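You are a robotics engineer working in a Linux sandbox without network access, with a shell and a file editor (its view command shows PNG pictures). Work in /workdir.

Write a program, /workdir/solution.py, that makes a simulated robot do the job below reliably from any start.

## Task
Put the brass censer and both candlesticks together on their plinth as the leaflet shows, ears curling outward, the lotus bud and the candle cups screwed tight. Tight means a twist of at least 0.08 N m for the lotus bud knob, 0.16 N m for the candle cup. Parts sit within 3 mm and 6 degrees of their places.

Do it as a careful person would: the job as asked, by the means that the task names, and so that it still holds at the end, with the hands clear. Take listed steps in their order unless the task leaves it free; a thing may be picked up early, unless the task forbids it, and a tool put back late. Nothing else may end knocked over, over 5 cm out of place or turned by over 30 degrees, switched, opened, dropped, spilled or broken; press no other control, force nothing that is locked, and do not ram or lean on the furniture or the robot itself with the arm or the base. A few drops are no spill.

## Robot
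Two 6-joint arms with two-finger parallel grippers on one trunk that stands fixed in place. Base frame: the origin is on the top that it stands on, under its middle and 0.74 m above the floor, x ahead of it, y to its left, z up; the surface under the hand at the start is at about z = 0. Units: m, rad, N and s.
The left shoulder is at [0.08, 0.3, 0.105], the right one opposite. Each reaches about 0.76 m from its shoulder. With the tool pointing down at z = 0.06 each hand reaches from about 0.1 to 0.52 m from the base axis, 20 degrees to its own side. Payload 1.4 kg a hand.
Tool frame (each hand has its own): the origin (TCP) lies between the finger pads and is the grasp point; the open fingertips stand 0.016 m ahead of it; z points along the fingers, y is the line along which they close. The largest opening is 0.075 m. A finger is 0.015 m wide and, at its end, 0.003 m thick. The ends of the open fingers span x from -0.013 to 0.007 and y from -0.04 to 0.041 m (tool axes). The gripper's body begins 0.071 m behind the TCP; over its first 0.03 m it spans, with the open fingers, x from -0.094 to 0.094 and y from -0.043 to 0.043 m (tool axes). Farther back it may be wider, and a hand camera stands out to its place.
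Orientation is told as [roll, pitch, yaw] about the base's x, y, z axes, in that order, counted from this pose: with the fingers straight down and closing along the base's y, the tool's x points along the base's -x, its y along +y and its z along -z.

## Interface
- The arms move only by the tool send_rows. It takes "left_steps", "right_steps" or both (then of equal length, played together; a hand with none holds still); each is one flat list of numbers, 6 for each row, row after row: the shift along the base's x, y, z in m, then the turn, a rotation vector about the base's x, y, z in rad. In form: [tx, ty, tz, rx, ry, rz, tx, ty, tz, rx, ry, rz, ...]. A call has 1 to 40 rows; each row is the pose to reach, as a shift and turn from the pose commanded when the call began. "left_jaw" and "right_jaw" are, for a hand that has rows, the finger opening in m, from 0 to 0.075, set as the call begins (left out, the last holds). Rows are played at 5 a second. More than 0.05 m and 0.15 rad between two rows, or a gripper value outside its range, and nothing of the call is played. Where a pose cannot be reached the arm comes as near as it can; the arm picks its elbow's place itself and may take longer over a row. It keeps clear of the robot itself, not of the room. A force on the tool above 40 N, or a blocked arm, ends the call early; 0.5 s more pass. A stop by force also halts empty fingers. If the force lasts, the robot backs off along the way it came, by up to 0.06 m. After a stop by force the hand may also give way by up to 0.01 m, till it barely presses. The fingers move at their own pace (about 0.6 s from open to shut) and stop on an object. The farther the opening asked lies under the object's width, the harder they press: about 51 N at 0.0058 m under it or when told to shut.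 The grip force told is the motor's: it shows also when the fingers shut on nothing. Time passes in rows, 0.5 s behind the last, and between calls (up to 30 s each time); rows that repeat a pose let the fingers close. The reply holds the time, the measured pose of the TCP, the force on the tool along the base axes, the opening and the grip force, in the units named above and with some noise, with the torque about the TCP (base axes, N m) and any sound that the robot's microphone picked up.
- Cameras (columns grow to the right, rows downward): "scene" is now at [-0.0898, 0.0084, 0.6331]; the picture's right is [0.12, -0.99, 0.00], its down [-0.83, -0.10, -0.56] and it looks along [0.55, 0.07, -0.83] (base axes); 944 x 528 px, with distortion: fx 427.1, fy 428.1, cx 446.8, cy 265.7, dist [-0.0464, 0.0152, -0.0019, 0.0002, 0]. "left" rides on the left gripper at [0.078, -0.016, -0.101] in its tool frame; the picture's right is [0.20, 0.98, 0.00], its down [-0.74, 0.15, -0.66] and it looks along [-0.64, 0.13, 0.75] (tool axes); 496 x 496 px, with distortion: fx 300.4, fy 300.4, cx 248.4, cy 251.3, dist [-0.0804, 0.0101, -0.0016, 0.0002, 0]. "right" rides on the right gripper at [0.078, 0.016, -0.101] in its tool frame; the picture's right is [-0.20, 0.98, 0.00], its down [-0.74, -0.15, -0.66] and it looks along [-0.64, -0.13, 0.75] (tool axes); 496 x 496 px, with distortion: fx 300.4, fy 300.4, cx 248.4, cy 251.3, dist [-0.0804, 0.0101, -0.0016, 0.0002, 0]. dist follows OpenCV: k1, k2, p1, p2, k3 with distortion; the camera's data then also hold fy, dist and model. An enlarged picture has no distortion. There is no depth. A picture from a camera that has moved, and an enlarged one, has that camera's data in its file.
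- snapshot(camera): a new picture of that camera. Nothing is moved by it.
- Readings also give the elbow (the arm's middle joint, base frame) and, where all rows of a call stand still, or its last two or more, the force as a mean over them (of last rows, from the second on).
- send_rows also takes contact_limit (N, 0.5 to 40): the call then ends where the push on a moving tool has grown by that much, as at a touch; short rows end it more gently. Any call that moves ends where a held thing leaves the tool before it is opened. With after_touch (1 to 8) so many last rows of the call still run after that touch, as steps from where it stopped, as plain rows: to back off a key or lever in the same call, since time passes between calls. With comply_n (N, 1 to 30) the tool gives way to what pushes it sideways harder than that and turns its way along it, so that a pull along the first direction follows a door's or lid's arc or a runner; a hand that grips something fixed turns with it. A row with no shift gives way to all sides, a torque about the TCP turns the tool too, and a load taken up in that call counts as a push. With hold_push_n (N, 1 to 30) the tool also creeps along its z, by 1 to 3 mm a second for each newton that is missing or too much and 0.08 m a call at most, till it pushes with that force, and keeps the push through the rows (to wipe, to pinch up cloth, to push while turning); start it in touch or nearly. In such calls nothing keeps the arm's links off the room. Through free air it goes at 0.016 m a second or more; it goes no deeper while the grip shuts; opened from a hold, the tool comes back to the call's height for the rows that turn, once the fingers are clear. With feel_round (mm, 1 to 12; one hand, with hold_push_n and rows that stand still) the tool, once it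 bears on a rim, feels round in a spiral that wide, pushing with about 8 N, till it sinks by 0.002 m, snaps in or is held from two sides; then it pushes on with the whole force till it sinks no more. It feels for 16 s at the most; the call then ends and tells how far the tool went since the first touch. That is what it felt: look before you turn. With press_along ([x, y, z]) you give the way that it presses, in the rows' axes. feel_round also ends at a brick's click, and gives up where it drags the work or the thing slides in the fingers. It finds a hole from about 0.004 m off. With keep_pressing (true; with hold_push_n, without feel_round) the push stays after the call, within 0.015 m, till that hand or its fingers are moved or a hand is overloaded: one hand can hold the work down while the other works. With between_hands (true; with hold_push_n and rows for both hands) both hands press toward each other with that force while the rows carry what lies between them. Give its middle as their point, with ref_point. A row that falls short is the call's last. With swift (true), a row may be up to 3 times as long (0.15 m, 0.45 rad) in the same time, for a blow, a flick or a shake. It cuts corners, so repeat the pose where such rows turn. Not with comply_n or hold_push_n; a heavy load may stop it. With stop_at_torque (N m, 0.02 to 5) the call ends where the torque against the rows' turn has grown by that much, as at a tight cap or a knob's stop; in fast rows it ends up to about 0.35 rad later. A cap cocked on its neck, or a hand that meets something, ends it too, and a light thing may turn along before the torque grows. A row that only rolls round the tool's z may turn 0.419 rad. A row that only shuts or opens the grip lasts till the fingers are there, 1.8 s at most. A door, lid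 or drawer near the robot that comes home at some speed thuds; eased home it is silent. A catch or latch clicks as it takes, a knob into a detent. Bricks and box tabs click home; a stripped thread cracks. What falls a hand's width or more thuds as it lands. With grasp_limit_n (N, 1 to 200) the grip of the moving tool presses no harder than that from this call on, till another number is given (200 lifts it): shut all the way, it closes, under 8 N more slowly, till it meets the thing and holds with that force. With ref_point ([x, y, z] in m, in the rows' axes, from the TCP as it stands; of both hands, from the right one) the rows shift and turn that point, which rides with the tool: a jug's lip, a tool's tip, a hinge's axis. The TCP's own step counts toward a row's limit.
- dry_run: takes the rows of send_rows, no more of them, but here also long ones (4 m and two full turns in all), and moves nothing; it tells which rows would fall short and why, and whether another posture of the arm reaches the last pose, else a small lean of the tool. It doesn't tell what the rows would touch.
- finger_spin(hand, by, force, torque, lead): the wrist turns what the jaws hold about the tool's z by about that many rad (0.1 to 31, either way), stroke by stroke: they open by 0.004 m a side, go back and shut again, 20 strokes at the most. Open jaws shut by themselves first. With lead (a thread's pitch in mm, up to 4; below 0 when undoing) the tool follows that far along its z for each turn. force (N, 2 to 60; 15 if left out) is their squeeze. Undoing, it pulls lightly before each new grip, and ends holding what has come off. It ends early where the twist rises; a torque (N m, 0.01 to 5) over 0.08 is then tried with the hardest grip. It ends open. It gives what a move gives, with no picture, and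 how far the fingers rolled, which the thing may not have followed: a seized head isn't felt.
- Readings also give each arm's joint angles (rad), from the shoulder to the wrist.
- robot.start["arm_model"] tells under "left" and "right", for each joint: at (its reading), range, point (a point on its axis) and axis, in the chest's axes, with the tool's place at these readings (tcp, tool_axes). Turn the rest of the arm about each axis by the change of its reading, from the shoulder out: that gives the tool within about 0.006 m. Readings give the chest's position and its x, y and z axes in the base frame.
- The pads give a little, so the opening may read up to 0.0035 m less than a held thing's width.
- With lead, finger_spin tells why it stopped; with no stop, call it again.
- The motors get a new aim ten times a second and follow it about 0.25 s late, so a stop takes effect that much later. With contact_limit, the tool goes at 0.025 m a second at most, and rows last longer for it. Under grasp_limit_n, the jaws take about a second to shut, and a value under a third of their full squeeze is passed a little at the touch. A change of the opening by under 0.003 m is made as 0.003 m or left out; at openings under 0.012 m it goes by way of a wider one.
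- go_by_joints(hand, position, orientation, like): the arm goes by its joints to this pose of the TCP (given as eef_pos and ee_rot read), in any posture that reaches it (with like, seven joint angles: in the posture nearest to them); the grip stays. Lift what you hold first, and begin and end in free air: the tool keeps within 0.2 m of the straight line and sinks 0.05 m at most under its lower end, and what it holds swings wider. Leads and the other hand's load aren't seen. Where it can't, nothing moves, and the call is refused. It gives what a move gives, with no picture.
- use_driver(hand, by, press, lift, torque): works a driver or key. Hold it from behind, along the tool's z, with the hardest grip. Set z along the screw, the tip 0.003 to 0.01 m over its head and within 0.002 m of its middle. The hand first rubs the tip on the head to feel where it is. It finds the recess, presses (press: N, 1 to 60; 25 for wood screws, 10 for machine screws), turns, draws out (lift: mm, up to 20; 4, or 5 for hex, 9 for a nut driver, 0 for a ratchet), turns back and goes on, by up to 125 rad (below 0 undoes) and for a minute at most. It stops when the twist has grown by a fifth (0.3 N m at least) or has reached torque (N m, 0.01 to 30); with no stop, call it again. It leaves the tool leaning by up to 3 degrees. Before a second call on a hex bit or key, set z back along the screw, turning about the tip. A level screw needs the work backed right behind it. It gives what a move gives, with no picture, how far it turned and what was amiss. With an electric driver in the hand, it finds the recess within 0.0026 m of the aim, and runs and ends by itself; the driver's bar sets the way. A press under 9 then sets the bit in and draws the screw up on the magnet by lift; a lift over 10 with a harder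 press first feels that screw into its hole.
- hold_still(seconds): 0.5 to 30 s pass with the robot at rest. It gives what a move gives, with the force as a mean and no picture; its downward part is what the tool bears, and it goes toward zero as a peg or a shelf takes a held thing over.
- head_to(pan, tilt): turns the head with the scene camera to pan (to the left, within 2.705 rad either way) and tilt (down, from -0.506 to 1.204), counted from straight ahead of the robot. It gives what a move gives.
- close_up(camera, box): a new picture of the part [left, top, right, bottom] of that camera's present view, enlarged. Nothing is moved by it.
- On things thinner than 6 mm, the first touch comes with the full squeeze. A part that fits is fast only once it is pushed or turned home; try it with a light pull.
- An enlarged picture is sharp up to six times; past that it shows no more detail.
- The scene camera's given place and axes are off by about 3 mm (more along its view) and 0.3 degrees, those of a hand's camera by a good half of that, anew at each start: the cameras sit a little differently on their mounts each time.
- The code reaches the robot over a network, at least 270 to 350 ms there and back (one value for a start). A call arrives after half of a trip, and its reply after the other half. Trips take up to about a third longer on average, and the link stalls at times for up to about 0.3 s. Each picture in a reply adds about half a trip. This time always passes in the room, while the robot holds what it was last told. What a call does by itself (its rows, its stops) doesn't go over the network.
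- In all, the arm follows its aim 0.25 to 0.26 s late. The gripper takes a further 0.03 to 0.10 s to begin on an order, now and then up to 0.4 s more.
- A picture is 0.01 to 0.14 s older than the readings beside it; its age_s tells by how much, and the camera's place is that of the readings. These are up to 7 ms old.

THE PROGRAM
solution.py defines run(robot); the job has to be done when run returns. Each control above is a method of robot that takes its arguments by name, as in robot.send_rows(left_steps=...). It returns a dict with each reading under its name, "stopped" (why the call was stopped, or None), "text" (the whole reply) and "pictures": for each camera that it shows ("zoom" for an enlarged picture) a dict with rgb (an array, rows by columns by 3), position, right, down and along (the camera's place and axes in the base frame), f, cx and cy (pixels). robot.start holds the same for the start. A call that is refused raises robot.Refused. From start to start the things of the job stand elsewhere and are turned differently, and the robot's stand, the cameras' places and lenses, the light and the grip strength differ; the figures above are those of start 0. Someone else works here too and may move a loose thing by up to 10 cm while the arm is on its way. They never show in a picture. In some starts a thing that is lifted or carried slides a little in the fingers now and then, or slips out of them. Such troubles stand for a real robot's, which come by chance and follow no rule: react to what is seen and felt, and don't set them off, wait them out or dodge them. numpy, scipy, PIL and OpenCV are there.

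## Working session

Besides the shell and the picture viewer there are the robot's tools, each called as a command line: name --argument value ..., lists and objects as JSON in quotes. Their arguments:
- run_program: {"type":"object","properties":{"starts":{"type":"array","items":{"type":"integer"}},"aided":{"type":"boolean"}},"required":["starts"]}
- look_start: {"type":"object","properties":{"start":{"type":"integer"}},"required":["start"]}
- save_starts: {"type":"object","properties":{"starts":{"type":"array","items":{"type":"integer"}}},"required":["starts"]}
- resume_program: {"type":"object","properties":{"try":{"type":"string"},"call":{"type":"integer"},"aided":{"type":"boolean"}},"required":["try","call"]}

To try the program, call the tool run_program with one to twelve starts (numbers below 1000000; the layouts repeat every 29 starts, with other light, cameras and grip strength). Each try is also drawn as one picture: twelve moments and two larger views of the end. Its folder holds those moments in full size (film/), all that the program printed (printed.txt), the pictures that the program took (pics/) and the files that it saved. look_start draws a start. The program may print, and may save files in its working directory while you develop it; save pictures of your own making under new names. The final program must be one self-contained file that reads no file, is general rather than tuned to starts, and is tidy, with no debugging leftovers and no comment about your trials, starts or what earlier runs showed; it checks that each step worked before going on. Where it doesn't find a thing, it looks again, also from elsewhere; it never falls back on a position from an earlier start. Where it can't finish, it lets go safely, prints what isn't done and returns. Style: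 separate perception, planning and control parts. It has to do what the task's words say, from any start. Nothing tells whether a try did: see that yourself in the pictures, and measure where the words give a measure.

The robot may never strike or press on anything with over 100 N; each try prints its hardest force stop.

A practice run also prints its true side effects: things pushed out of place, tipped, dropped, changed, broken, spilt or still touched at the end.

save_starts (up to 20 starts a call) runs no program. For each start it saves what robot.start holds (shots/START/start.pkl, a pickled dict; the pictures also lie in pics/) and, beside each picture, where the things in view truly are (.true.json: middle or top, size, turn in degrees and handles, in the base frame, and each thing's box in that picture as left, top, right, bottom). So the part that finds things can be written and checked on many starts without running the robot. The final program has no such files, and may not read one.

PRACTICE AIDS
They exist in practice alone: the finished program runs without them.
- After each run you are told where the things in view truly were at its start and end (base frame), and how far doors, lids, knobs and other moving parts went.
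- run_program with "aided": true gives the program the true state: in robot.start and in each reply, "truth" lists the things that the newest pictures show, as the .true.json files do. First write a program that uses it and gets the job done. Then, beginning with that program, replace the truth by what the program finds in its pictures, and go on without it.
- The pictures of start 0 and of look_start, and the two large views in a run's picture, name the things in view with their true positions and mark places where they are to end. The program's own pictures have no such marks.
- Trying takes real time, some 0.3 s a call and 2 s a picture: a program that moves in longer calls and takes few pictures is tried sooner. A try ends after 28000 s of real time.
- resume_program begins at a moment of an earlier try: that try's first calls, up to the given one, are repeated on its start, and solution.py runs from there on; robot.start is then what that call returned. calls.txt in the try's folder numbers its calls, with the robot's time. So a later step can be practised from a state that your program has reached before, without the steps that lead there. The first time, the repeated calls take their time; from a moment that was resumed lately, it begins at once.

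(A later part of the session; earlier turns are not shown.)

```bash
cd /workdir && cat src/55_grasp.py src/22_hand.py src/50_plan.py
```

```text
# =============================================================================
# Planning: grasps
# =============================================================================

LEAST_GAP = 4 * MM
JOINT_MARGIN = 0.035
BACK_OFF = 40 * MM
HOVER = 8 * MM
AZIMUTH_STEP = AZIMUTHS[1]


def strain(arm, q, gaps, strict=1.0):
    """A cost that grows as gaps get narrow and joints near their ends."""
    margin = arm.margin(q)
    cost = (6 * MM / np.maximum(gaps, MM)) ** 2 + 0.04 / np.maximum(margin, 0.01) + 0.1 * q[..., 5] ** 2
    return np.where((gaps >= strict * LEAST_GAP) & (margin >= strict * JOINT_MARGIN), cost, np.inf)


def clockwise(costs, steps):
    """For each azimuth (the last axis), the costs of it and of the next steps clockwise."""
    return np.array([np.roll(costs, step, -1) for step in range(steps + 1)])


class Spot:
    """A pose that a part is taken from or put at, with what each arm can do there.

    The part goes straight up from it by rise. others gives for each side the bodies of the
    other arm. At a seat the part may be turned to any way in which it looks the same, and
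    the hand must be able to give a screwed part its first turn.
    """

    FIRST_TURN = 4

    def __init__(self, shape, pose, rise, things, others, seat=None, part=None, shunned=()):
        self.shape, self.pose, self.rise, self.seat, self.part, self.shunned = shape, pose, rise, seat, part, shunned
        self.brushed = [body for body in things if body.shape.holds and norm(body.pose[:2, 3] - pose[:2, 3]) < 0.01]
        self.obstacles = {side: [b for b in things if b not in self.brushed] + others[side] for side in SIDES}
        self.sweep = self.FIRST_TURN if seat and seat.twist else 0
        every = max(1, round(shape.period / AZIMUTH_STEP)) if seat else len(AZIMUTHS)
        self.turns = np.arange(0, len(AZIMUTHS), every)
        self.tables = {}

    def gaps(self, arm, q, hold, opened):
        return clearance(arm, q, hold.opening if opened else hold.width, self.obstacles[arm.side], None,
                         self.brushed + [Body(self.shape, self.pose)] * opened)

    def costs(self, arm, hold, tools, strict=1.0):
        """Cost of taking or leaving the part with each tool pose; inf where it can't be done.

        The shut hand goes straight up, and the open hand backs off along its fingers.
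        """
        stages = [(tools, True), (shift(z=self.rise) @ tools, False), (tools @ shift(z=-BACK_OFF), True),
                  (tools @ shift(z=-BACK_OFF / 2), True)]
        stages += [(shift(z=height) @ tools, False) for height in np.arange(0.02, self.rise - 0.005, 0.025)]
        costs = np.where(tools[:, 2, 2] < -0.3, 0.0, np.inf)
        for poses, _ in stages[:3]:
            live = np.flatnonzero(costs < np.inf)
            costs[live[arm.margin(arm.backward(poses[live])) < -0.1]] = np.inf
        for poses, opened in stages:
            live = np.flatnonzero(costs < np.inf)
            q = arm.solve(poses[live], rounds=2)
            costs[live[arm.margin(q) < 0]] = np.inf
            q, live = q[costs[live] < np.inf], live[costs[live] < np.inf]
            if len(live):
                costs[live] = np.maximum(costs[live], strain(arm, q, self.gaps(arm, q, hold, opened), strict))
        weight = np.cross(self.pose[:3, :3] @ (self.shape.centre - hold.point), self.shape.mass * GRAVITY * UP)
        costs += np.nan_to_num(10 * abs(tools[:, :3, 1] @ weight))
        if self.seat:
            sight = unit(apply(inverse(tools), self.pose[:3, 3]) - LENS * [1, arm.sign, 1]) @ (LENS_AXIS * [1, arm.sign, 1])
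            costs += np.nan_to_num(np.arccos(np.minimum(sight, 1)) / (27 * DEG)) ** 6
        for tool in self.shunned:
            costs += 3 * (norm(tools[:, :3, 3] - tool[:3, 3]) + 0.05 * abs(tools - tool)[:, :3, :3].max((1, 2)) < 0.03)
        return costs

    def table(self, arm):
        """Cost of each grasp, by hold, lean and azimuth."""
        if arm.side not in self.tables:
            costs = np.array([hold.cost + self.costs(arm, hold, (self.pose @ grasps).reshape(-1, 4, 4))
                              for hold, grasps in zip(self.shape.holds, self.shape.grasps)])
            costs = clockwise(costs.reshape(self.shape.grasps.shape[:3]), self.sweep).max(0)
            self.tables[arm.side] = (np.min([np.roll(costs, -k, 2) for k in self.turns], 0)
                                     + 0.25 * (LEANS[:, None] - 27 * DEG) ** 2)
        return self.tables[arm.side]

    def grasp(self, side, costs, flat_index):
        index = np.unravel_index(flat_index, costs.shape)
        return Grasp(side, self.shape.holds[index[0]], self.shape.grasps[index], costs[index])

    def grasps(self, arm):
        """All grasps that work here."""
        costs = self.table(arm)
        return [self.grasp(arm.side, costs, index) for index in np.flatnonzero(np.isfinite(costs))]

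    def spin_for(self, arm, grip):
        """The best turn of a gripped part here, and how far the hand can go on clockwise; None if none works."""
        costs = self.costs(arm, grip.hold, self.pose @ turn(2, AZIMUTHS) @ inverse(grip.pose), strict=0.4)
        reach = np.cumprod(np.isfinite(clockwise(costs, 8)), 0).sum(0) - 1
        total = clockwise(costs, self.sweep).max(0) - 0.1 * reach * (self.sweep > 0)
        best = self.turns[total[self.turns].argmin()]
        return (AZIMUTHS[best], reach[best] * AZIMUTH_STEP) if np.isfinite(total[best]) else None


class Grasp:
    """A way for one hand to grip a part; pose is the tool's in the part's frame."""

    def __init__(self, side, hold, pose, cost=0.0):
        self.side, self.hold, self.pose, self.cost = side, hold, pose, cost


def direct_grasp(arms, source, target):
    """The cheapest grasp that serves at both spots; None if there is none."""
    grasps = []
    for side, arm in arms.items():
        near = max(norm(spot.pose[:2, 3] - arm.base[:2]) for spot in (source, target)) < 0.74
        if near and np.isfinite(source.table(arm)).any():
            costs = source.table(arm) + target.table(arm)
            grasps.append(source.grasp(side, costs, costs.argmin()))
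    return cheapest(grasps)


def cheapest(choices):
    return min((c for c in choices if c and np.isfinite(c.cost)), key=lambda choice: choice.cost, default=None)


class Stroke:
    """A way to turn a seated part: a grasp at azimuth 0, and the azimuths to come in at, begin at and end at."""

    def __init__(self, grasp, entry, begin, end, cost):
        self.grasp, self.entry, self.begin, self.end, self.cost = grasp, entry, begin, end, cost


def best_stroke(arm, spot, press, longest):
    """The best stroke of one arm that can press down with press (N), of longest steps at most."""
    hold, grasps = spot.shape.holds[0], spot.shape.grasps[0]
    tools = (spot.pose @ grasps).reshape(-1, 4, 4)
    q = arm.solve(tools, rounds=2)
    live = np.flatnonzero((arm.margin(q) > 0) & (tools[:, 2, 2] < -0.45))
    if not len(live):
        return None
    q = q[live]
    aims = q + arm.lead(q, np.zeros(3), -press * UP)
    robot = [body for body in spot.obstacles[arm.side] if body.shape.look == "robot"]
    pressable = (arm.margin(aims) > 0.015) & (clearance(arm, aims, hold.width, robot) > 2 * LEAST_GAP)
    costs = np.full(len(tools), np.inf)
    costs[live] = np.where(pressable, strain(arm, q, spot.gaps(arm, q, hold, True)), np.inf)
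    costs, entries = costs.reshape(grasps.shape[:2]), spot.costs(arm, hold, tools).reshape(grasps.shape[:2])
    strokes = []
    for steps in range(3, longest + 1):
        ways_in = clockwise(entries, steps)
        total = clockwise(costs, steps).max(0) + 0.3 * ways_in.min(0) + 2 * LEANS[:, None] ** 2 + 25 / steps
        lean, begin = np.unravel_index(total.argmin(), total.shape)
        azimuths = (begin - np.array([ways_in[:, lean, begin].argmin(), 0, steps])) * AZIMUTH_STEP
        strokes.append(Stroke(Grasp(arm.side, hold, grasps[lean, 0]), *azimuths, total.min()))
    return cheapest(strokes)


class Handover:
    """A part passes from one hand to the other, with the giving tool at a pose in the air."""

    def __init__(self, giving, taking, tool, cost):
        self.giving, self.taking, self.tool, self.cost = giving, taking, tool, cost


def hand_gaps(pairs):
    """Least gaps between two hands at one part, as the second comes in and the first leaves."""
    gaps = np.empty(len(pairs))
    for holds in {(a.hold, b.hold) for a, b in pairs}:
        chosen = [i for i, (a, b) in enumerate(pairs) if (a.hold, b.hold) == holds]
        first, second = (np.array([pairs[i][k].pose for i in chosen]) for k in (0, 1))
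        giver, taker = pairs[0][0].side, pairs[0][1].side
        stages = [stage for back in (shift(), shift(z=-BACK_OFF / 2), shift(z=-BACK_OFF))
                  for stage in ((first, holds[0].width, second @ back, holds[1].opening),
                                (first @ back, holds[0].opening, second, holds[1].width))]
        gaps[chosen] = np.min([gaps_between(sum(hand_movers(taker, b, b_width), []), hand_bodies(giver, a, a_width))
                               for a, a_width, b, b_width in stages], 0)
    return gaps


def best_handover(arms, givings, takings, things, rng):
    """The best handover from one of the giving grasps to one of the taking ones; None if there is none."""
    if not givings or not takings:
        return None
    pairs = list(itertools.product(givings, takings))
    pairs = [pairs[i] for i in rng.permutation(len(pairs))[:500]]
    gaps = hand_gaps(pairs)
    pairs = [(a, b, a.cost + b.cost + (10 * MM / gap) ** 2) for (a, b), gap in zip(pairs, gaps) if gap > 1.5 * LEAST_GAP]
    if not pairs:
        return None
    pairs = sorted(pairs, key=lambda pair: pair[2])[:40]
    giver, taker = arms[pairs[0][0].side], arms[pairs[0][1].side]
    q = rng.uniform([0.3, -0.7, 0.9, -0.6, 0.5, -1.8], [1.4, 0.6, 2.4, 1.4, 2.6, 1.8], (30000, 6))
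    tools = giver.forward(q)
    q = q[(abs(tools[:, :3, 3] - [0.33, 0, 0.28]) < [0.1, 0.13, 0.06]).all(1) & (tools[:, 2, 2] < 0.2)]
    which = rng.integers(0, len(pairs), len(q))
    tools = giver.frames(q, giver.true_links)[6]
    reaching = tools @ np.array([inverse(a.pose) @ b.pose for a, b, _ in pairs])[which]
    margins = np.min([arm.margin(arm.solve(poses @ shift(z=-back), rounds=1))
                      for arm, poses in ((giver, tools), (taker, reaching)) for back in (0, BACK_OFF)], 0)
    costs = np.array([cost for _, _, cost in pairs])[which] + 0.3 / np.maximum(margins, 1e-3) + reaching[:, 2, 2]
    kept = [i for i in np.argsort(costs)[:80] if margins[i] > 0.12]
    if not kept:
        return None
    q, other = q[kept], taker.solve(reaching[kept], rounds=2)
    for arm, own, far_arm, far in ((giver, q, taker, other), (taker, other, giver, q)):
        limbs = robot_bodies(far_arm.side, far_arm.frames(far, far_arm.true_links), 0.0)[3:]
        costs[kept] += strain(arm, own, clearance(arm, own, 0.03, things + limbs) / 3)
    best = kept[costs[kept].argmin()]
    return cheapest([Handover(*pairs[which[best]][:2], tools[best], costs[best])])


def solid(*layers):
    """A convex grey piece from layers of (z, x span, y span) in mm."""
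    return [Piece(np.array([(x, y, z) for z, xs, ys in layers for x in xs for y in ys]) * MM, "robot", None)]


def strut(start, end, width):
    """A square bar between two points in mm."""
    along = unit(np.subtract(end, start))
    across = unit(np.cross(along, [0.1, 1, 0.1]))
    spokes = np.array([across, np.cross(along, across)]) * width / 2
    corners = [tip + a * spokes[0] + b * spokes[1] for tip in (start, end) for a in (-1, 1) for b in (-1, 1)]
    return [Piece(np.array(corners) * MM, "robot", None)]


def finger(sign):
    """One finger in the tool's frame with the jaws shut."""
    def out(thickness):
        return 0, sign * thickness
    pieces = (solid((15, (-6, 6.5), out(3)), (-20, (-35, 6.5), out(14)))
              + solid((-20, (-35, 6.5), out(14)), (-42, (-60, 6.5), out(21)))
              + solid((-42, (-60, 6.5), out(21)), (-57, (-98, 6.5), out(27)), (-66, (-98, 6.5), out(27))))
    return Shape("finger", pieces, gap=5 * MM)


LENS, LENS_AXIS = np.array([78, -16, -101]) * MM, np.array([-0.64, 0.13, 0.75])


def palm(sign):
    """The gripper's body, with the camera on its bracket, in the tool's frame."""
    lens = LENS * [1, sign, 1] / MM
    back = lens - 12 * LENS_AXIS * [1, sign, 1]
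    motor = lathe([(30, -200), (30, -95)], "robot", None, 12)[0]
    motor.corners[:, 0] -= HAND_OFFSET
    return Shape("palm", solid((-60, (-100, 7), (-43, 43)), (-95, (-95, 3), (-43, 43))) + [motor]
                 + strut(lens, 2 * back - lens, 24) + strut(back, np.array([-20, 0, -125]), 10), gap=9 * MM)


FINGERS = {sign: finger(sign) for sign in (-1, 1)}
PALMS = {"left": palm(1), "right": palm(-1)}
LIMBS = [Shape(name, sum((block(*spans, "robot", None) for spans in boxes), []), gap=20 * MM) for name, boxes in (
    ("shoulder", [((-35, 52), 80, (-105, 35))]),
    ("upper arm", [(66, 80, (-33, 60)), (60, 54, (60, 215)), (68, 84, (215, 298))]),
    ("forearm", [((-75, 35), 84, (-33, 35)), ((-98, -24), 64, (0, 180)), ((-96, -24), 74, (180, 278))]),
    ("wrist", [((-33, 32), 74, (-32, 108)), ((-97, -33), 66, (38, 106))]))]


def hand_bodies(side, tool, width):
    return [Body(FINGERS[sign], tool @ shift(y=sign * width / 2)) for sign in (-1, 1)] + [Body(PALMS[side], tool)]


def robot_bodies(side, frames, width):
    """The bodies of one arm at these joint frames and jaw opening."""
    return hand_bodies(side, frames[6], width) + [Body(shape, frame) for shape, frame in zip(LIMBS, frames)]


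# =============================================================================
# Planning: ways that keep clear
# =============================================================================

FAR = 0.04
JOINT_WEIGHTS = np.array([0.35, 0.3, 0.3, 0.18, 0.15, 0.07])
POST_BODY = Body(POST, np.eye(4))


def gaps_between(movers, bodies):
    """Least distance from moving groups of points to bodies, for each of n cases; FAR at most.

    A mover is (n poses, cluster, allowance). A body's pose is one pose, or one for each case.
    """
    middles = np.array([apply(poses, cluster[0]) for poses, cluster, _ in movers])
    radii = np.array([cluster[1] for _, cluster, _ in movers])[:, None]
    gaps = np.full(middles.shape[1], FAR)
    for body in bodies:
        back = inverse(body.pose)
        local = np.einsum("...ij,...j->...i", back[..., :3, :3], middles) + back[..., :3, 3]
        near = norm(local - np.clip(local, body.shape.low, body.shape.high)) - radii < gaps
        for index in np.flatnonzero(near.any(1)):
            poses, (_, _, points), allowance = movers[index]
            cases = np.flatnonzero(near[index] & (gaps > 0))
            relative = (back if back.ndim == 2 else back[cases]) @ poses[cases]
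            gaps[cases] = np.minimum(gaps[cases], body.shape.distance(apply(relative, points)).min(1) + allowance)
    return gaps


def hand_movers(side, tools, width):
    """The fingertips, and the rest of the hand, as movers."""
    fingers = [(tools @ shift(y=sign * width / 2), FINGERS[sign].clusters) for sign in (-1, 1)]
    return ([(poses, clusters[0], 2.5 * MM) for poses, clusters in fingers],
            [(poses, cluster, MM) for poses, clusters in fingers for cluster in clusters[1:]]
            + [(tools, cluster, -MM) for cluster in PALMS[side].clusters])


def clearance(arm, q, width, obstacles, grip=None, brushed=(), floor=0.0):
    """Least gap between the arm (with what it grips) and everything else, for each row of q.

    The fingertips may come near brushed bodies. The hand has to stay above floor. Gaps to the arm's
    own shoulder count for less, as the robot keeps a margin there.
    """
    frames = arm.frames(q, arm.true_links)
    tips, hand = hand_movers(arm.side, frames[6], width)
    load = [(frames[6] @ grip.pose, grip.part.shape.clusters[0], 0.0)] if grip else []
    limbs = [(frames[joint], cluster, -4 * MM) for joint in (1, 2, 3) for cluster in LIMBS[joint].clusters]
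    own = [Body(LIMBS[joint], frames[joint]) for joint in (0, 1)]
    gaps = np.minimum(gaps_between(tips + hand + load + limbs, [POST_BODY] + obstacles),
                      gaps_between(tips + hand + load, own) ** 2 / FAR)
    if brushed:
        gaps = np.minimum(gaps, gaps_between(hand, brushed))
    for movers, level in ((tips + hand + load, floor), (limbs, 0.0)):
        for poses, (middle, radius, points), allowance in movers:
            low = np.flatnonzero(apply(poses, middle)[:, 2] - radius - level < gaps)
            heights = poses[low, 2, :3] @ points.T + poses[low, 2, 3:] - level
            gaps[low] = np.minimum(gaps[low], heights.min(1, initial=1) + allowance)
    return gaps


class Router:
    """Finds a way for one arm through joint space that keeps clear of obstacles.

    If both ends have the hand above floor, it stays there all the way.
    """

    ROUNDS = ((22 * MM, 0, 0), (22 * MM, 50, 0.5), (16 * MM, 60, 1), (11 * MM, 80, 1.5), (7 * MM, 120, 2))

    def __init__(self, arm, start, goal, width, obstacles, grip=None, floor=0.0):
        self.arm, self.grip, self.ends = arm, grip, np.array([start, goal])
        floor *= clearance(arm, self.ends, width, [], grip, floor=floor).min() > 0.01
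        self.gaps = lambda q: clearance(arm, q, width, obstacles, grip, floor=floor)
        self.end_gaps, self.end_points = self.gaps(self.ends), arm.forward(self.ends)[:, :3, 3]

    def clear(self, q, wanted):
        """Which postures keep the wanted gap; less will do near the two ends."""
        away = norm(self.arm.forward(q)[:, None, :3, 3] - self.end_points)
        return self.gaps(q) >= np.minimum(wanted, (0.8 * self.end_gaps - MM + 0.15 * away).min(1))

    def clear_lines(self, starts, ends, wanted):
        """Which straight ways are clear; each is tried ever more finely."""
        good, pieces = np.ones(len(starts), bool), 2
        lengths = (abs(ends - starts) * JOINT_WEIGHTS).sum(1)
        while len(live := np.flatnonzero(good & (lengths > 0.007 * pieces))):
            shares = np.arange(1, pieces, 2)[:, None, None] / pieces
            q = starts[live] + shares * (ends - starts)[live]
            good[live] = self.clear(q.reshape(-1, 6), wanted).reshape(q.shape[:2]).all(0)
            pieces *= 2
        return good

    def lengths(self, nodes):
        """Cost of the way between any two postures; tipping a heavy load counts too."""
        lengths = norm((nodes[:, None] - nodes) * JOINT_WEIGHTS) + 0.03
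        if self.grip:
            downs = (self.arm.forward(nodes) @ self.grip.pose)[:, 2, :3]
            tipping = np.minimum(norm(downs - downs[0]), norm(downs - downs[1])) * self.grip.part.shape.mass
            lengths += tipping[:, None] + tipping
        return lengths

    def route(self, rng):
        """The corners of the way after its start; None if none is found."""
        nodes, good = self.ends, np.zeros((2, 2), bool)
        for wanted, count, wildness in self.ROUNDS:
            fresh = np.r_[waypoints_between(self.arm, self.ends, count, wildness, rng),
                          waypoints_near(self.arm, self.ends, count // 3, rng)]
            nodes = np.r_[nodes, fresh[self.clear(fresh, wanted)]] if len(fresh) else nodes
            lengths, good = self.lengths(nodes), np.pad(good, (0, len(nodes) - len(good)))
            tried = good | np.eye(len(nodes), dtype=bool)
            for attempt in range(5):
                far, before = dijkstra(sparse.csr_matrix(lengths * good), indices=[0, 1], return_predecessors=True)
                guess = np.where(np.isfinite(far), far, lengths[:2] + 1)
                through = guess[0][:, None] + lengths + guess[1]
                through[tried | (np.isinf(far[0])[:, None] & np.isinf(far[1]))] = np.inf
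                order = np.argsort(through, axis=None)[:70]
                first, second = np.unravel_index(order[through.flat[order] < far[0, 1]], through.shape)
                if attempt == 4 or not len(first):
                    break
                tried[first, second] = tried[second, first] = True
                good[first, second] = good[second, first] = self.clear_lines(nodes[first], nodes[second], wanted)
            if np.isfinite(far[0, 1]):
                route = [before[1, 0]]
                while route[-1] != 1:
                    route.append(before[1, route[-1]])
                return nodes[route]
        return None


def waypoints_near(arm, ends, count, rng):
    """Random postures a little above or behind the ends of a way."""
    tools = arm.forward(ends[rng.integers(0, 2, count)])
    tools[:, :3, 3] += (rng.normal(size=(count, 3)) * 0.015 + np.outer(rng.uniform(0, 0.07, count), UP)
                        - tools[:, :3, 2] * rng.uniform(-0.01, 0.05, (count, 1)))
    q = arm.backward(tools)
    return q[arm.margin(q) > 0.02]


def waypoints_between(arm, ends, count, wildness, rng):
    """Random postures, most of them above the ends of a way or above the way itself."""
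    share = np.clip(rng.uniform(-0.7, 1.7, (count * 3, 1)), 0, 1)
    tools = arm.forward(ends[0] + share * (ends[1] - ends[0]))
    lift = rng.uniform(0.1, 1, count * 3)
    tools[:, 2, 3] += lift * np.maximum(0.2 + 0.12 * wildness - tools[:, 2, 3], 0.1 * wildness)
    outward = tools[:, :2, 3] - arm.base[:2]
    inward = np.maximum(norm(outward) - 0.22, 0) * np.maximum(rng.uniform(-1, 1, count * 3), 0) * min(2 * wildness, 1)
    tools[:, :2, 3] += rng.normal(size=(count * 3, 2)) * 0.03 * wildness - unit(outward) * inward[:, None]
    q = arm.backward(tools)
    q[:, 3] = np.minimum(q[:, 3], JOINT_RANGE[3, 1] - 0.12)
    q[:, 3] -= rng.uniform(0, 0.4 * wildness, count * 3) * rng.integers(0, 2, count * 3)
    return q[arm.margin(q) > 0.08][:count]
```

```bash
cd /workdir && cat src/60_drive.py; cat dev/ofl.py; cat dev/rec.py
```

```text
# =============================================================================
# Control: talking to the robot
# =============================================================================

def line_between(start, end, speed):
    """Poses along a straight way, about speed (m) apart; the last step is a short one."""
    step = difference(end, start)
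    count = int(max(norm(step[:3]) / speed, norm(step[3:]) / min(6 * speed, 0.1))) + 1
    shares = np.r_[(np.arange(count) + 0.6) / count, 1.0]
    return np.array([nudge(start, share * step) for share in shares])


def step_sizes(poses):
    """Length and angle of each step in a row of poses."""
    spins = Rotation.from_matrix(poses[1:, :3, :3] @ np.swapaxes(poses[:-1, :3, :3], 1, 2))
    return norm(np.diff(poses[:, :3, 3], axis=0)), spins.magnitude()


class Driver:
    """Keeps the robot's readings and commands, moves its hands, and takes its pictures.

    A hand's payload is what its motors' aims are set to bear, in kg; a negative one presses down.
    Its trim is added to the aims, and its correction to the calibrated pose; both are learnt on the spot.
    """

    BACKLASH = 0.0026
    FRICTION = np.array([3, 4, 4, 4, 3, 3]) * 1e-3
    FRESH_DOUBT, DRIFT = spread(1.1, 1.1, 1.1, 0.2, 0.2, 0.2), spread(0.4, 0.4, 0.4, 0.06, 0.06, 0.06)

    def __init__(self, robot):
        self.robot = robot
        self.rig = Rig(robot.start)
        self.arms = self.rig.arms
        self.readings = robot.start
        self.q = {side: self.read_angles(side) for side in SIDES}
        self.command = dict(self.q)
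        self.lag = dict.fromkeys(SIDES, 0.0)
        self.payload = dict.fromkeys(SIDES, 0.0)
        self.load_point = {side: np.zeros(3) for side in SIDES}
        self.trim, self.trim_doubt, self.correction, self.doubt = {}, {}, {}, {}
        for side in SIDES:
            self.start_afresh(side)
        self.lenses = dict(robot.start["pictures"])

    def start_afresh(self, side):
        self.trim[side], self.trim_doubt[side] = np.zeros(6), 1.0
        self.correction[side], self.doubt[side] = np.eye(4), self.FRESH_DOUBT

    def adopt(self, views):
        """Corrects the hands' poses by their cameras' fitted ones."""
        for view in views:
            if view.camera != "scene":
                self.correction[view.camera] = view.pose @ inverse(self.rig.camera_pose(view, self.payload[view.camera]))
                self.doubt[view.camera] = view.doubt

    def read_angles(self, side):
        spin = Rotation.from_euler("xyz", self.readings[side + "_ee_rot"]).as_matrix()
        q = self.arms[side].backward(make_pose(spin, self.readings[side + "_eef_pos"]) @ FINGERS_DOWN)
        return np.delete(self.readings[side + "_joint angles"], 2) if np.isnan(q).any() else q

    def frames(self, side):
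        """Where the arm's joints and its tool truly are."""
        return self.correction[side] @ self.arms[side].true_frames(self.q[side], self.lag[side], self.payload[side])

    def pose(self, side):
        return self.frames(side)[6]

    def width(self, side):
        return self.readings[side + "_width"]

    def call(self, name, passed=None, **arguments):
        try:
            reply = getattr(self.robot, name)(**arguments)
        except self.robot.Refused as refusal:
            raise Trouble(f"the robot refused {name}: {refusal}") from refusal
        if "left_eef_pos" in reply:
            self.readings = reply
            for side in SIDES:
                self.note_angles(side, self.read_angles(side), (passed or {}).get(side, []))
        return reply

    def note_angles(self, side, q, passed=()):
        """Keeps new motor angles, and follows the first joint through its backlash."""
        turns = [angle for angle in passed if abs(angle - q[0]) > 0.02]
        for step in np.diff([self.q[side][0], *turns, q[0]]):
            self.lag[side] = float(np.clip(self.lag[side] - step / self.BACKLASH, -1, 1))
        self.q[side] = q

    def play(self, side, path, jaw=None, **options):
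        """Plays rows of motor aims. Returns why they were stopped, if they were."""
        arm, corners = self.arms[side], np.r_[[self.command[side]], path]
        lengths, angles = step_sizes(arm.forward(corners))
        counts = np.maximum(lengths / 0.044, angles / 0.138).astype(int) + 1
        path = np.concatenate([np.linspace(a, b, n + 1)[1:] for a, b, n in zip(corners, corners[1:], counts)])
        if jaw is not None:
            options[side + "_jaw"] = float(jaw)
        for rows in np.array_split(path, range(40, len(path), 40)):
            origin = arm.forward(self.command[side])
            options[side + "_steps"] = np.ravel([difference(pose, origin) for pose in arm.forward(rows)]).tolist()
            reply = self.call("send_rows", {side: rows[:, 0]}, **options)
            self.command[side] = rows[-1]
            stopped = reply["stopped"] or ("out of reach" if "out of reach" in reply["text"] else None)
            if stopped:
                self.relax(side)
                return stopped
        return None

    def relax(self, side):
        """Sets the robot's command, and the one kept here, to where the arm is."""
        self.payload[side], self.trim[side] = max(self.payload[side], 0.0), np.zeros(6)
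        limits = JOINT_RANGE + [0.01, -0.01]
        self.command[side] = np.clip(self.q[side] + self.bearing(side, self.q[side]), *limits.T)
        pose = self.arms[side].forward(self.command[side])
        angles = Rotation.from_matrix((pose @ FINGERS_DOWN)[:3, :3]).as_euler("xyz")
        with contextlib.suppress(Trouble):
            self.call("go_by_joints", hand=side, position=pose[:3, 3].tolist(), orientation=angles.tolist(),
                      like=np.insert(self.command[side], 2, 0).tolist())

    def bearing(self, side, q, payload=None):
        """The lead of the motors' aims that bears a payload."""
        payload = self.payload[side] if payload is None else payload
        return self.arms[side].lead(q, self.load_point[side], np.multiply.outer(payload, GRAVITY * UP))

    def swing(self, side, waypoints, speed=0.035, jaw=None):
        """Takes the arm along a polyline of joint angles, easing in and out."""
        corners = np.r_[[self.q[side]], np.reshape(waypoints, (-1, 6))]
        dense = np.concatenate([np.linspace(a, b, 12, endpoint=False) for a, b in zip(corners, corners[1:])]
                               + [corners[-1:]])
        lengths, angles = step_sizes(self.arms[side].forward(dense))
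        cost = np.r_[0, np.cumsum(np.maximum(lengths / speed, angles / 0.125) + 1e-9)]
        ramp = 0.35 * np.arange(1.0, np.ceil(cost[-1]) + 3)
        pace = np.minimum(1, np.minimum(ramp, ramp[::-1]))
        q = np.array([np.interp(np.cumsum(pace) / pace.sum() * cost[-1], cost, column) for column in dense.T]).T
        self.start_afresh(side)
        return self.play(side, q + self.bearing(side, q), jaw)

    def trace(self, side, poses, payloads=None, learn=False, **options):
        """Takes the tool through true poses, making up for load, friction and backlash.

        With learn, the miss at the end goes into a running mean that trims later moves.
        """
        arm = self.arms[side]
        payloads = np.broadcast_to(self.payload[side] if payloads is None else payloads, len(poses))
        last, *q = arm.solve(inverse(self.correction[side]) @ np.r_[[self.pose(side)], poses], 0.0,
                             np.r_[self.payload[side], payloads])
        if (arm.margin(np.array(q)) < -0.03).any():
            raise Trouble(f"the {side} arm cannot follow its way")
        senses = [np.zeros(6)]
        for angles in q:
            moved = np.clip(np.nan_to_num(angles - last) / 0.002, -1, 1)
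            senses.append(np.clip(senses[-1] + 2 * moved * (abs(moved) > 0.4), -1, 1))
            last = np.where(abs(moved) <= 0.4, last, angles)
        senses, q = np.array(senses[1:]), np.array(q)
        q[:, 0] += arm.errors[48] * (senses[:, 0] - self.lag[side] * (1 - abs(senses[:, 0])))
        self.trim_doubt[side] += 0.06 + 5 * abs(payloads[-1] - self.payload[side])
        self.payload[side] = float(payloads[-1])
        self.doubt[side] = self.doubt[side] + self.DRIFT * min(1, 0.3 + 30 * norm(poses[-1, :3, 3] - self.pose(side)[:3, 3]))
        stopped = self.play(side, q + self.bearing(side, q, payloads) + self.trim[side] + senses * self.FRICTION,
                            **options)
        if learn and not stopped:
            self.trim_doubt[side] /= 1 + self.trim_doubt[side]
            self.trim[side] = self.trim[side] + self.trim_doubt[side] * (q[-1] - self.q[side])
        return stopped

    def glide(self, side, pose, speed=0.012, learn=True, payload=None, late=False, **options):
        """Takes the tool straight to a true pose, by speed (m) a row at most.

        A new payload is taken up in the first rows, or with late in the last ones.
        """
        poses, old = line_between(self.pose(side), pose, speed), self.payload[side]
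        ramp = (len(poses) - 2, len(poses)) if late else (0, min(3, len(poses)))
        payloads = np.interp(np.arange(len(poses)) + 1, ramp, (old, old if payload is None else payload))
        return self.trace(side, poses, payloads, learn, **options)

    def can_reach(self, side, poses):
        """Whether the robot itself finds that it can take the tool through true poses."""
        arm = self.arms[side]
        q = arm.solve(np.array(poses))
        if (arm.margin(q) < 0).any():
            return False
        rows = [difference(pose, arm.forward(self.command[side])) for pose in arm.forward(q + self.bearing(side, q))]
        return "fall short" not in self.call("dry_run", **{side + "_steps": np.ravel(rows).tolist()})["text"]

    def set_jaw(self, side, width):
        return self.play(side, np.tile(self.command[side], (4, 1)), width)

    def turn_head(self, pan, tilt):
        self.call("head_to", pan=float(pan), tilt=float(tilt))
        return self.snapshot("scene")

    def snapshot(self, camera):
        self.lenses[camera] = self.call("snapshot", camera=camera)["pictures"][camera]
        return self.view_of(self.lenses[camera], camera)

    def view_of(self, picture, camera):
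        view = self.rig.view(picture, camera, self.lag.get(camera, 0.0), self.payload.get(camera, 0.0))
        if camera != "scene":
            self.note_angles(camera, view.q)
            view.pose, view.doubt = self.correction[camera] @ view.pose, self.doubt[camera]
        return view

    def wide_view(self, camera):
        """The camera's lens at its present pose, to work out what it would show."""
        view = self.rig.view(self.lenses[camera], camera)
        if camera != "scene":
            view.pose = self.pose(camera) @ self.rig.mounts[camera]
        return view

    def close_up(self, camera, points, border=0.012):
        """An enlarged picture of points with a border (m) around them; None if they are out of view."""
        wide = self.wide_view(camera)
        pixels = wide.pixels(points)
        pixels = pixels[wide.inside(pixels, -40)]
        if not len(pixels):
            return None
        pad = border * wide.scale_at(np.mean(points, 0))
        low, high = pixels.min(0) - pad, pixels.max(0) + pad
        half = np.minimum(np.maximum((high - low) / 2, wide.size.min() / 12), wide.size / 2)
        middle = np.clip((low + high) / 2, half, wide.size - half)
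        box = np.round(np.r_[middle - half, middle + half]).astype(int).tolist()
        return self.view_of(self.call("close_up", camera=camera, box=box)["pictures"]["zoom"], camera)


class Mover:
    """Takes the arms through free air."""

    def __init__(self, driver, scene, rng):
        self.driver, self.scene, self.rng = driver, scene, rng

    def grip(self, side):
        return self.scene.grip if self.scene.grip and self.scene.grip.side == side else None

    def bodies(self, side):
        """An arm as it stands, with the part in its hand."""
        frames, grip = self.driver.frames(side), self.grip(side)
        if grip:
            grip.part.pose = frames[6] @ grip.pose
        return robot_bodies(side, frames, self.driver.width(side)) + ([grip.part] if grip else [])

    def obstacles(self, side):
        return self.scene.things() + self.bodies(OTHER[side])

    def gaps(self, side, q):
        return clearance(self.driver.arms[side], q, self.driver.width(side), self.obstacles(side), self.grip(side))

    def route(self, side, goal, jaw=0.0):
        """Postures, close together, along a clear way to a goal."""
        start = self.driver.q[side]
        if np.isnan(goal).any():
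            raise Trouble(f"the {side} arm does not reach there")
        corners = Router(self.driver.arms[side], start, goal, max(jaw, self.driver.width(side)), self.obstacles(side),
                         self.grip(side), self.scene.floor()).route(self.rng)
        if corners is None:
            self.back_out(side)
            raise Trouble(f"the {side} arm has no clear way")
        return np.concatenate([np.linspace(a, b, 11)[1:] for a, b in zip([start, *corners], corners)])

    def follow(self, side, route, jaw=None):
        grip = self.grip(side)
        self.check(side, self.driver.swing(side, route, 0.028 if grip else 0.038, jaw))

    def check(self, side, stopped=None):
        """Raises Trouble if the part has left the hand, or the move was stopped."""
        grip = self.grip(side)
        if grip and (self.driver.width(side) < 0.35 * grip.hold.width or "left the tool" in str(stopped)):
            self.scene.forget(grip.part)
            self.driver.payload[side] = 0.0
            raise Trouble(f"the {grip.part.shape.name} slipped out of the fingers")
        if stopped:
            raise Trouble(f"the {side} arm was stopped: {stopped}")

    def back_out(self, side):
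        """Frees an arm that stands too close to something, by a short way up and back."""
        q = self.driver.q[side][None]
        postures = waypoints_near(self.driver.arms[side], np.r_[q, q], 60, self.rng)
        if self.gaps(side, q)[0] < LEAST_GAP / 2 and len(postures):
            gaps = sum(share * self.gaps(side, q + share * (postures - q)) for share in (0.25, 0.5, 1))
            self.follow(side, postures[gaps.argmax()])

    def travel(self, side, goal, jaw=None):
        if abs(self.driver.q[side] - goal).max() > 0.03:
            self.follow(side, self.route(side, goal, jaw or 0.0), jaw)

    def rise(self, side):
        """Takes a hand up above all parts by a short way."""
        arm, q = self.driver.arms[side], self.driver.q[side]
        if self.driver.pose(side)[2, 3] > 0.21:
            return
        postures = waypoints_between(arm, np.array([q, q]), 200, 0.7, self.rng)
        postures = postures[(arm.forward(postures)[:, 2, 3] > 0.22) & (self.gaps(side, postures) > 0.02)]
        if len(postures):
            self.travel(side, postures[norm((postures - q) * JOINT_WEIGHTS).argmin()])

    def park(self, side):
        if self.scene.missing():
            self.rise(side)
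        self.travel(side, parked(self.driver.arms[side]))


import sys,glob,pickle,time,json,os,functools
sys.path.insert(0,"/workdir/dev")
for f in sorted(glob.glob('/workdir/src/[0-8]*.py')): exec(compile(open(f).read(),f,'exec'))
from off import load
np.set_printoptions(precision=4,suppress=True,linewidth=220)
_REC=None
def log(*a): print('  LOG',*a)
def keep(*a,**k): pass
def log_fit(*a,**k): pass
def checkpoint_(*a): pass
class Recorder: pass
_src=open('/workdir/dev/rec.py').read(); exec(_src[_src.index('import io'):_src.index('_view_of=')])
def loadall(f):
    o=[]
    with open(f,'rb') as h:
        while True:
            try: o.append(pickle.load(h))
            except (EOFError,pickle.UnpicklingError): return o
def rundir(r):
    return r if '/' in r else sorted(glob.glob(f'/workdir/runs/{r}'))[-1]
@functools.cache
def recs(run): return loadall(rundir(run)+'/rec.pkl')
@functools.cache
def picfiles(run):
    run=rundir(run); rec=recs(run); fs=sorted(glob.glob(run+'/pics/*.png'),key=lambda f:int(os.path.basename(f).split('_')[0]))
    fs=[f for f in fs if not os.path.basename(f).startswith('000_')]; M={};k=0
    for r in rec:
        if r['npic'] and k<len(fs): M[r['n']]=fs[k]
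        k+=r['npic']
    return M
@functools.cache
def gains(run):
    return {c:white_balance(View(load(rundir(run)+f'/pics/000_{c}.png'),c)) for c in('scene','left','right')}
def view_at(run,n,camera,pose):
    v=View(load(picfiles(run)[n]),camera,pose); v.rgb=cv2.transform(v.rgb,np.diag(gains(run)[camera])); v.n=n; return v
@functools.cache
def records(run): return loadall(rundir(run)+'/views.pkl')
def kept(run,n):
    k=[k for k in records(run) if k['tag']!='fit' and k['n']==n][0]; v=view_at(run,n,k['camera'],k['pose']); v.info=k; return v
def shapes(): return {s.name:s for s in list(PARTS)+[PLINTH,EAR_POST,POST]}
def fits(run,what=None): return [k for k in records(run) if k['tag']=='fit' and (what is None or k['what'] in what)]
def shape_of(n): return shapes()[n] if isinstance(n,str) else Shape('stack',[Piece(*p) for p in n])
def setup(run,k):
    S=shapes(); V=[view_at(run,*v) for v in k['views']]; B=[Body(shape_of(n),p,c) for n,p,c in k['prior']]
    O=[Body(S[n],p) for n,p in k['others'] if n in S]
    for s in SIDES: O+=robot_bodies(s,k['frames'][s],k['widths'][s])
    return B,V,O
def replay(run,k):
    B,V,O=setup(run,k)
    for v,d in zip(V,k.get('doubts',[])): v.doubt=d
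    V=fit_bodies(B,V,O,k['reach']); return B,V,O,fit_bodies.found
def upright(v,im=None):
    im=v.rgb if im is None else im
    return im if v.camera=='scene' else im[::-1,::-1]
def label(im,t):
    im=np.ascontiguousarray(im); cv2.putText(im,str(t),(4,16),0,0.5,(0,255,0),2); return im
def overlay(v,bodies,found=None,vi=0,crop=False,size=400,gam=0.75):
    P=np.concatenate([v.pixels(b.box) for b in bodies]); lo=np.clip(P.min(0)-8,0,v.size); hi=np.clip(P.max(0)+8,0,v.size)
    if not crop: lo,hi=np.zeros(2),v.size
    s=size/max((hi-lo).max(),10); im=cv2.warpAffine(v.rgb,np.array([[s,0,-lo[0]*s],[0,s,-lo[1]*s]]),(size,int((hi-lo)[1]*s)),flags=cv2.INTER_CUBIC); im=(255*(im/255.)**gam).astype(np.uint8)
    for bi,b in enumerate(bodies):
        if found is not None:
            if (vi,bi) not in found: continue
            o,t,_=found[vi,bi]
        else: o=Outline(v,b); t=np.ones(len(o))
        for u,k in zip(v.pixels(apply(b.pose,o.points)),t): cv2.circle(im,tuple(int(a) for a in (u-lo)*s*16),14,(0,255,0) if k>0.5 else (255,0,0),-1,cv2.LINE_AA,4)
    return np.ascontiguousarray(upright(v,im))
def wire(v,bodies,im=None,col=(0,255,0)):
    im=np.ascontiguousarray((255*(v.rgb/255.)**0.7).astype(np.uint8)) if im is None else im
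    for b in bodies:
        for o,P in hulls_of(v,b):
            if len(P)>2: cv2.polylines(im,[np.round(P*16).astype(np.int32)],True,col,1,cv2.LINE_AA,4)
    return im
def sheet(ims,W=450,cols=3,out='/tmp/m.png'):
    ims=[cv2.resize(im,None,fx=W/im.shape[1],fy=W/im.shape[1],interpolation=cv2.INTER_AREA) for im in ims]; rows=[]
    for i in range(0,len(ims),cols):
        r=ims[i:i+cols]; H=max(x.shape[0] for x in r); row=np.hstack([np.pad(x,((0,H-x.shape[0]),(0,0),(0,0))) for x in r]); rows.append(np.pad(row,((0,0),(0,W*cols-row.shape[1]+3),(0,0))))
    cv2.imwrite(out,np.vstack(rows)[...,::-1])
def raw(run,n):
    f=picfiles(run)[n]; im=cv2.imread(f)[...,::-1]; r=[r for r in recs(run) if r['n']==n][0]
    if r['args'].get('camera') in SIDES: im=im[::-1,::-1]
    return im
def show_fit(run,k,size=400,crop=False):
    B,V,O,found=replay(run,k); return [label(overlay(v,B,found,i,crop,size),f"{k['what']} {v.n} "+' '.join(f'{b.support:.2f}' for b in B)) for i,v in enumerate(V)]
import pickle, time, traceback
np.set_printoptions(precision=4,suppress=True,linewidth=200)
_LOG=open('log.txt','w')
_REC=None
def log(*a): print(f'[{_REC.n if _REC else 0} {_REC.clock if _REC else 0:.0f}s]',*a,file=_LOG,flush=True)
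class Recorder:
    def __init__(s,robot):
        global _REC; _REC=s
        s._r=robot; s.start=robot.start; s.Refused=robot.Refused; s.n=0; s.f=open('rec.pkl','wb'); s.truth=robot.start.get('truth'); s.clock=0
    def __getattr__(s,name):
        def f(**k):
            r=getattr(s._r,name)(**k); s.n+=1; s.clock=r.get('clock',s.clock)
            if r.get('truth'): s.truth=r['truth']
            pickle.dump(dict(n=s.n,name=name,args=k,reply={a:b for a,b in r.items() if a!='pictures'},npic=len(r['pictures'])),s.f); s.f.flush()
            extra=[l for l in r['text'].split('\n') if not l.startswith(('left_','right_','chest','clock','head pan','truth')) and 'joints allow' not in l]
            if r['stopped'] or (extra and name not in('snapshot','close_up')): log(name,'STOPPED' if r['stopped'] else 'says',r['stopped'],extra)
            return r
        return f
_VF=open('views.pkl','wb')
def keep(tag,view,**k):
    pickle.dump(dict(tag=tag,n=getattr(view,'n',_REC.n),camera=view.camera,pose=view.pose,q=view.q,lag=view.lag,**k),_VF); _VF.flush()
import io
_SHAPES=lambda:{s.name:s for s in list(PARTS)+[PLINTH,EAR_POST,POST]}
class _P(pickle.Pickler):
    def persistent_id(s,o):
        if isinstance(o,Shape) and o.name in _SHAPES(): return ('shape',o.name)
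        if isinstance(o,Recorder): return ('robot',)
        if isinstance(o,Hold):
            for sh in PARTS:
                if o in sh.holds: return ('hold',sh.name,sh.holds.index(o))
        if isinstance(o,View): return ('none',)
        if isinstance(o,np.ndarray) and o.ndim==3 and o.dtype==np.uint8: return ('img',o.shape)
class _U(pickle.Unpickler):
    def find_class(s,m,n): return globals()[n] if m=='solution_x' else super().find_class(m,n)
    def persistent_load(s,p): return _SHAPES()[p[1]] if p[0]=='shape' else _SHAPES()[p[1]].holds[p[2]] if p[0]=='hold' else _REC if p[0]=='robot' else np.zeros(p[1],np.uint8) if p[0]=='img' else None
def checkpoint(o,tag=''):
    import sys,types
    m=sys.modules.setdefault('solution_x',types.ModuleType('solution_x'))
    for k,c in list(globals().items()):
        if isinstance(c,type) and c.__module__==__name__ or isinstance(c,type) and c.__module__=='solution_x': c.__module__='solution_x'; setattr(m,k,c)
    log('CHECKPOINT',_REC.n,tag); f=open(f'ck_{_REC.n}.pkl','wb'); _P(f).dump(o); f.close()
def restore(run,n):
    import glob
    o=_U(open(glob.glob(f'/workdir/runs/{run}')[0]+f'/ck_{n}.pkl','rb')).load(); return o
def mm(step): return (np.array(step)/np.repeat([MM,DEG],3)).round(1)

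_view_of=Driver.view_of
def _vo(s,picture,camera):
    v=_view_of(s,picture,camera); v.n=_REC.n; return v
Driver.view_of=_vo
def truth_error(b):
    c=[np.array(t['centre']) for t in _REC.truth or [] if b.shape.name in t['name']]
    if not c: return ''
    e=min((b.middle-p for p in c),key=norm)
    return f'ERR{(e/MM).round(1)}' if norm(e)<0.03 else ''
def log_fit(L,tag,bodies,views,fitted,prior,without,reach):
    d=L.driver; found=fit_bodies.found
    pri=[(([(p.corners,p.look,p.give,p.round) for p in n.pieces] if not isinstance(n,str) else n),p,c) for n,p,c in prior]
    pickle.dump(dict(tag='fit',what=tag,n=_REC.n,views=[(v.n,v.camera,v.pose) for v in views],doubts=[v.doubt for v in views],prior=pri,post=[b.pose for b in bodies],support=[b.support for b in bodies],reach=reach,
        others=[(b.shape.name,b.pose) for b in L.blockers([*bodies,*without]) if b.shape.look!='robot'],frames={s:d.frames(s) for s in SIDES},widths={s:d.width(s) for s in SIDES},gains=d.rig.gains),_VF); _VF.flush()
    def S(a): return np.array2string(a,separator=' ',max_line_width=200).replace('  ',' ').replace('  ',' ')
    log('  ',tag,' | '.join(f"{b.shape.name[-5:]} {S(mm(difference(b.pose,p[1])))} {b.support:.2f} "+','.join(f'{len(found[k][0])}:{found[k][1].mean():.2f}' for k in found if k[1]==i)+' '+truth_error(b) for i,(b,p) in enumerate(zip(bodies,prior))),
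        *[f'cam{S(mm(difference(w.pose,v.pose))[:3])}' for v,w in zip(views,fitted) if v.camera!='scene'])
def after_survey(job):
    sc=job.scene; checkpoint(job,'survey')
    L=[b for b in sc.fixtures if b.shape.name=='leaflet']
    log('LEAFLET',[(b.pose[:3,3].round(3),round(yaw_of(b.pose)/DEG),b.shape.low.round(3),b.shape.high.round(3)) for b in L],'MISSING',[s.name for s in sc.missing()])
    if L and _REC.truth:
        P=apply(L[0].pose,L[0].shape.corners); job.lookout.face(P.mean(0),200); keep('leaflet',job.driver.close_up('scene',P,0.0))
```

```bash
cd /workdir; sed -n 95,171p src/20_shapes.py; ls runs | tail -8; ls shots | wc -l; ls dev
```

```text
    def field(self):
        """Distances to the shape on a grid around it: first corner, cell size, values."""
        cell = max(1.25 * MM, (np.prod(self.high - self.low + 0.03) / 3e5) ** (1 / 3))
        corner = self.low - 0.015
        filled = np.zeros(np.ceil((self.high + 0.015 - corner) / cell).astype(int) + 1, bool)
        for piece in self.pieces:
            spans = tuple(slice(int(a), int(b) + 2) for a, b in
                          zip((piece.corners.min(0) - corner) / cell, (piece.corners.max(0) - corner) / cell))
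            points = np.moveaxis(np.mgrid[spans], 0, -1) * cell + corner
            filled[spans] |= piece.distance(points) < 0.4 * cell
        return corner, cell, (distance_transform_edt(~filled) * cell).astype(np.float32)

    def distance(self, points):
        """How far points in the shape's frame are from it."""
        if len(self.pieces) <= 2 and not self.pieces[0].round:
            return np.min([piece.distance(points) for piece in self.pieces], 0)
        corner, cell, values = self.field
        place = (points - corner) / cell
        within = np.clip(place, 0, np.array(values.shape) - 1)
        index = (within + 0.5).astype(int)
        return np.hypot(values[index[..., 0], index[..., 1], index[..., 2]], norm(place - within) * cell)

    def clusters(self):
        """The surface as groups of points: (middle, radius, points) for each."""
        groups = [piece.skin(self.gap) for piece in self.pieces]
        if self.holds:
            groups = [np.concatenate(groups)]
        return [(g.mean(0), norm(g - g.mean(0)).max(), g) for g in groups]

    def grasps(self):
        """Tool poses in the shape's frame, by hold, lean and azimuth; NaN where a hold has none."""
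        return np.array([hold.tool_poses() for hold in self.holds])


LEANS = np.arange(-127.5, 136, 7.5) * DEG
AZIMUTHS = np.arange(24) * 15 * DEG
FINGER_END = 15.5 * MM
WIDE_OPEN = 75 * MM


class Hold:
    """A place to grip a shape, in mm.

    point lies midway between the two pads, which are width apart. The fingers' ends
    reach depth below it. every is the turn (degrees) between the azimuths that fit.
    """

    def __init__(self, point, width, depth, every=15, first=0, cost=0.0):
        self.point, self.width, self.depth = np.array(point) * MM, width * MM, depth * MM
        self.fits = (np.round(AZIMUTHS / DEG) - first) % every == 0
        self.opening = min(WIDE_OPEN, self.width + 18 * MM)
        self.cost = cost

    def tool_pose(self, lean, azimuth):
        """The tool in the shape's frame, leaning from the shape's axis toward azimuth."""
        pad = shift((self.depth - 6 * MM) * np.sin(lean), 0,
                    max(self.depth * np.cos(lean), min(self.depth, 7 * MM)) - FINGER_END)
        return shift(*self.point) @ turn(2, azimuth) @ turn(1, -lean) @ FINGERS_DOWN @ pad

    def tool_poses(self):
        poses = np.array([self.tool_pose(lean, AZIMUTHS) for lean in LEANS])
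        poses[:, ~self.fits] = np.nan
        return poses


def bar(rungs, thickness):
    """A flat curved bar from rungs across it, each (x, z, x, z) in mm."""
    return sum((plate(np.reshape([a, b], (4, 2)), thickness) for a, b in zip(rungs, rungs[1:])), [])


def disc(x, z, radius, thickness):
    angles = np.arange(24) * np.pi / 12
    return plate(np.c_[x + radius * np.cos(angles), z + radius * np.sin(angles)], thickness)


018_start0
018_start1
019_start0
020_start0
021_start0
021_start1
021_start13
021_start2
29
an.py
an2.py
ba.py
cal_test.py
carve.py
carve_show.py
e1.py
ed.py
few.py
fit_test.py
kin.py
lg.sh
lib.py
mk.sh
mont.py
off.py
ofl.py
plan_test.py
r1.py
rec.py
refine.py
s1.py
s2.py
s3.py
selfc.py
servo.py
sv.py
t1.py
t2.py
t3.py
t4.py
t5.py
tour.py
```

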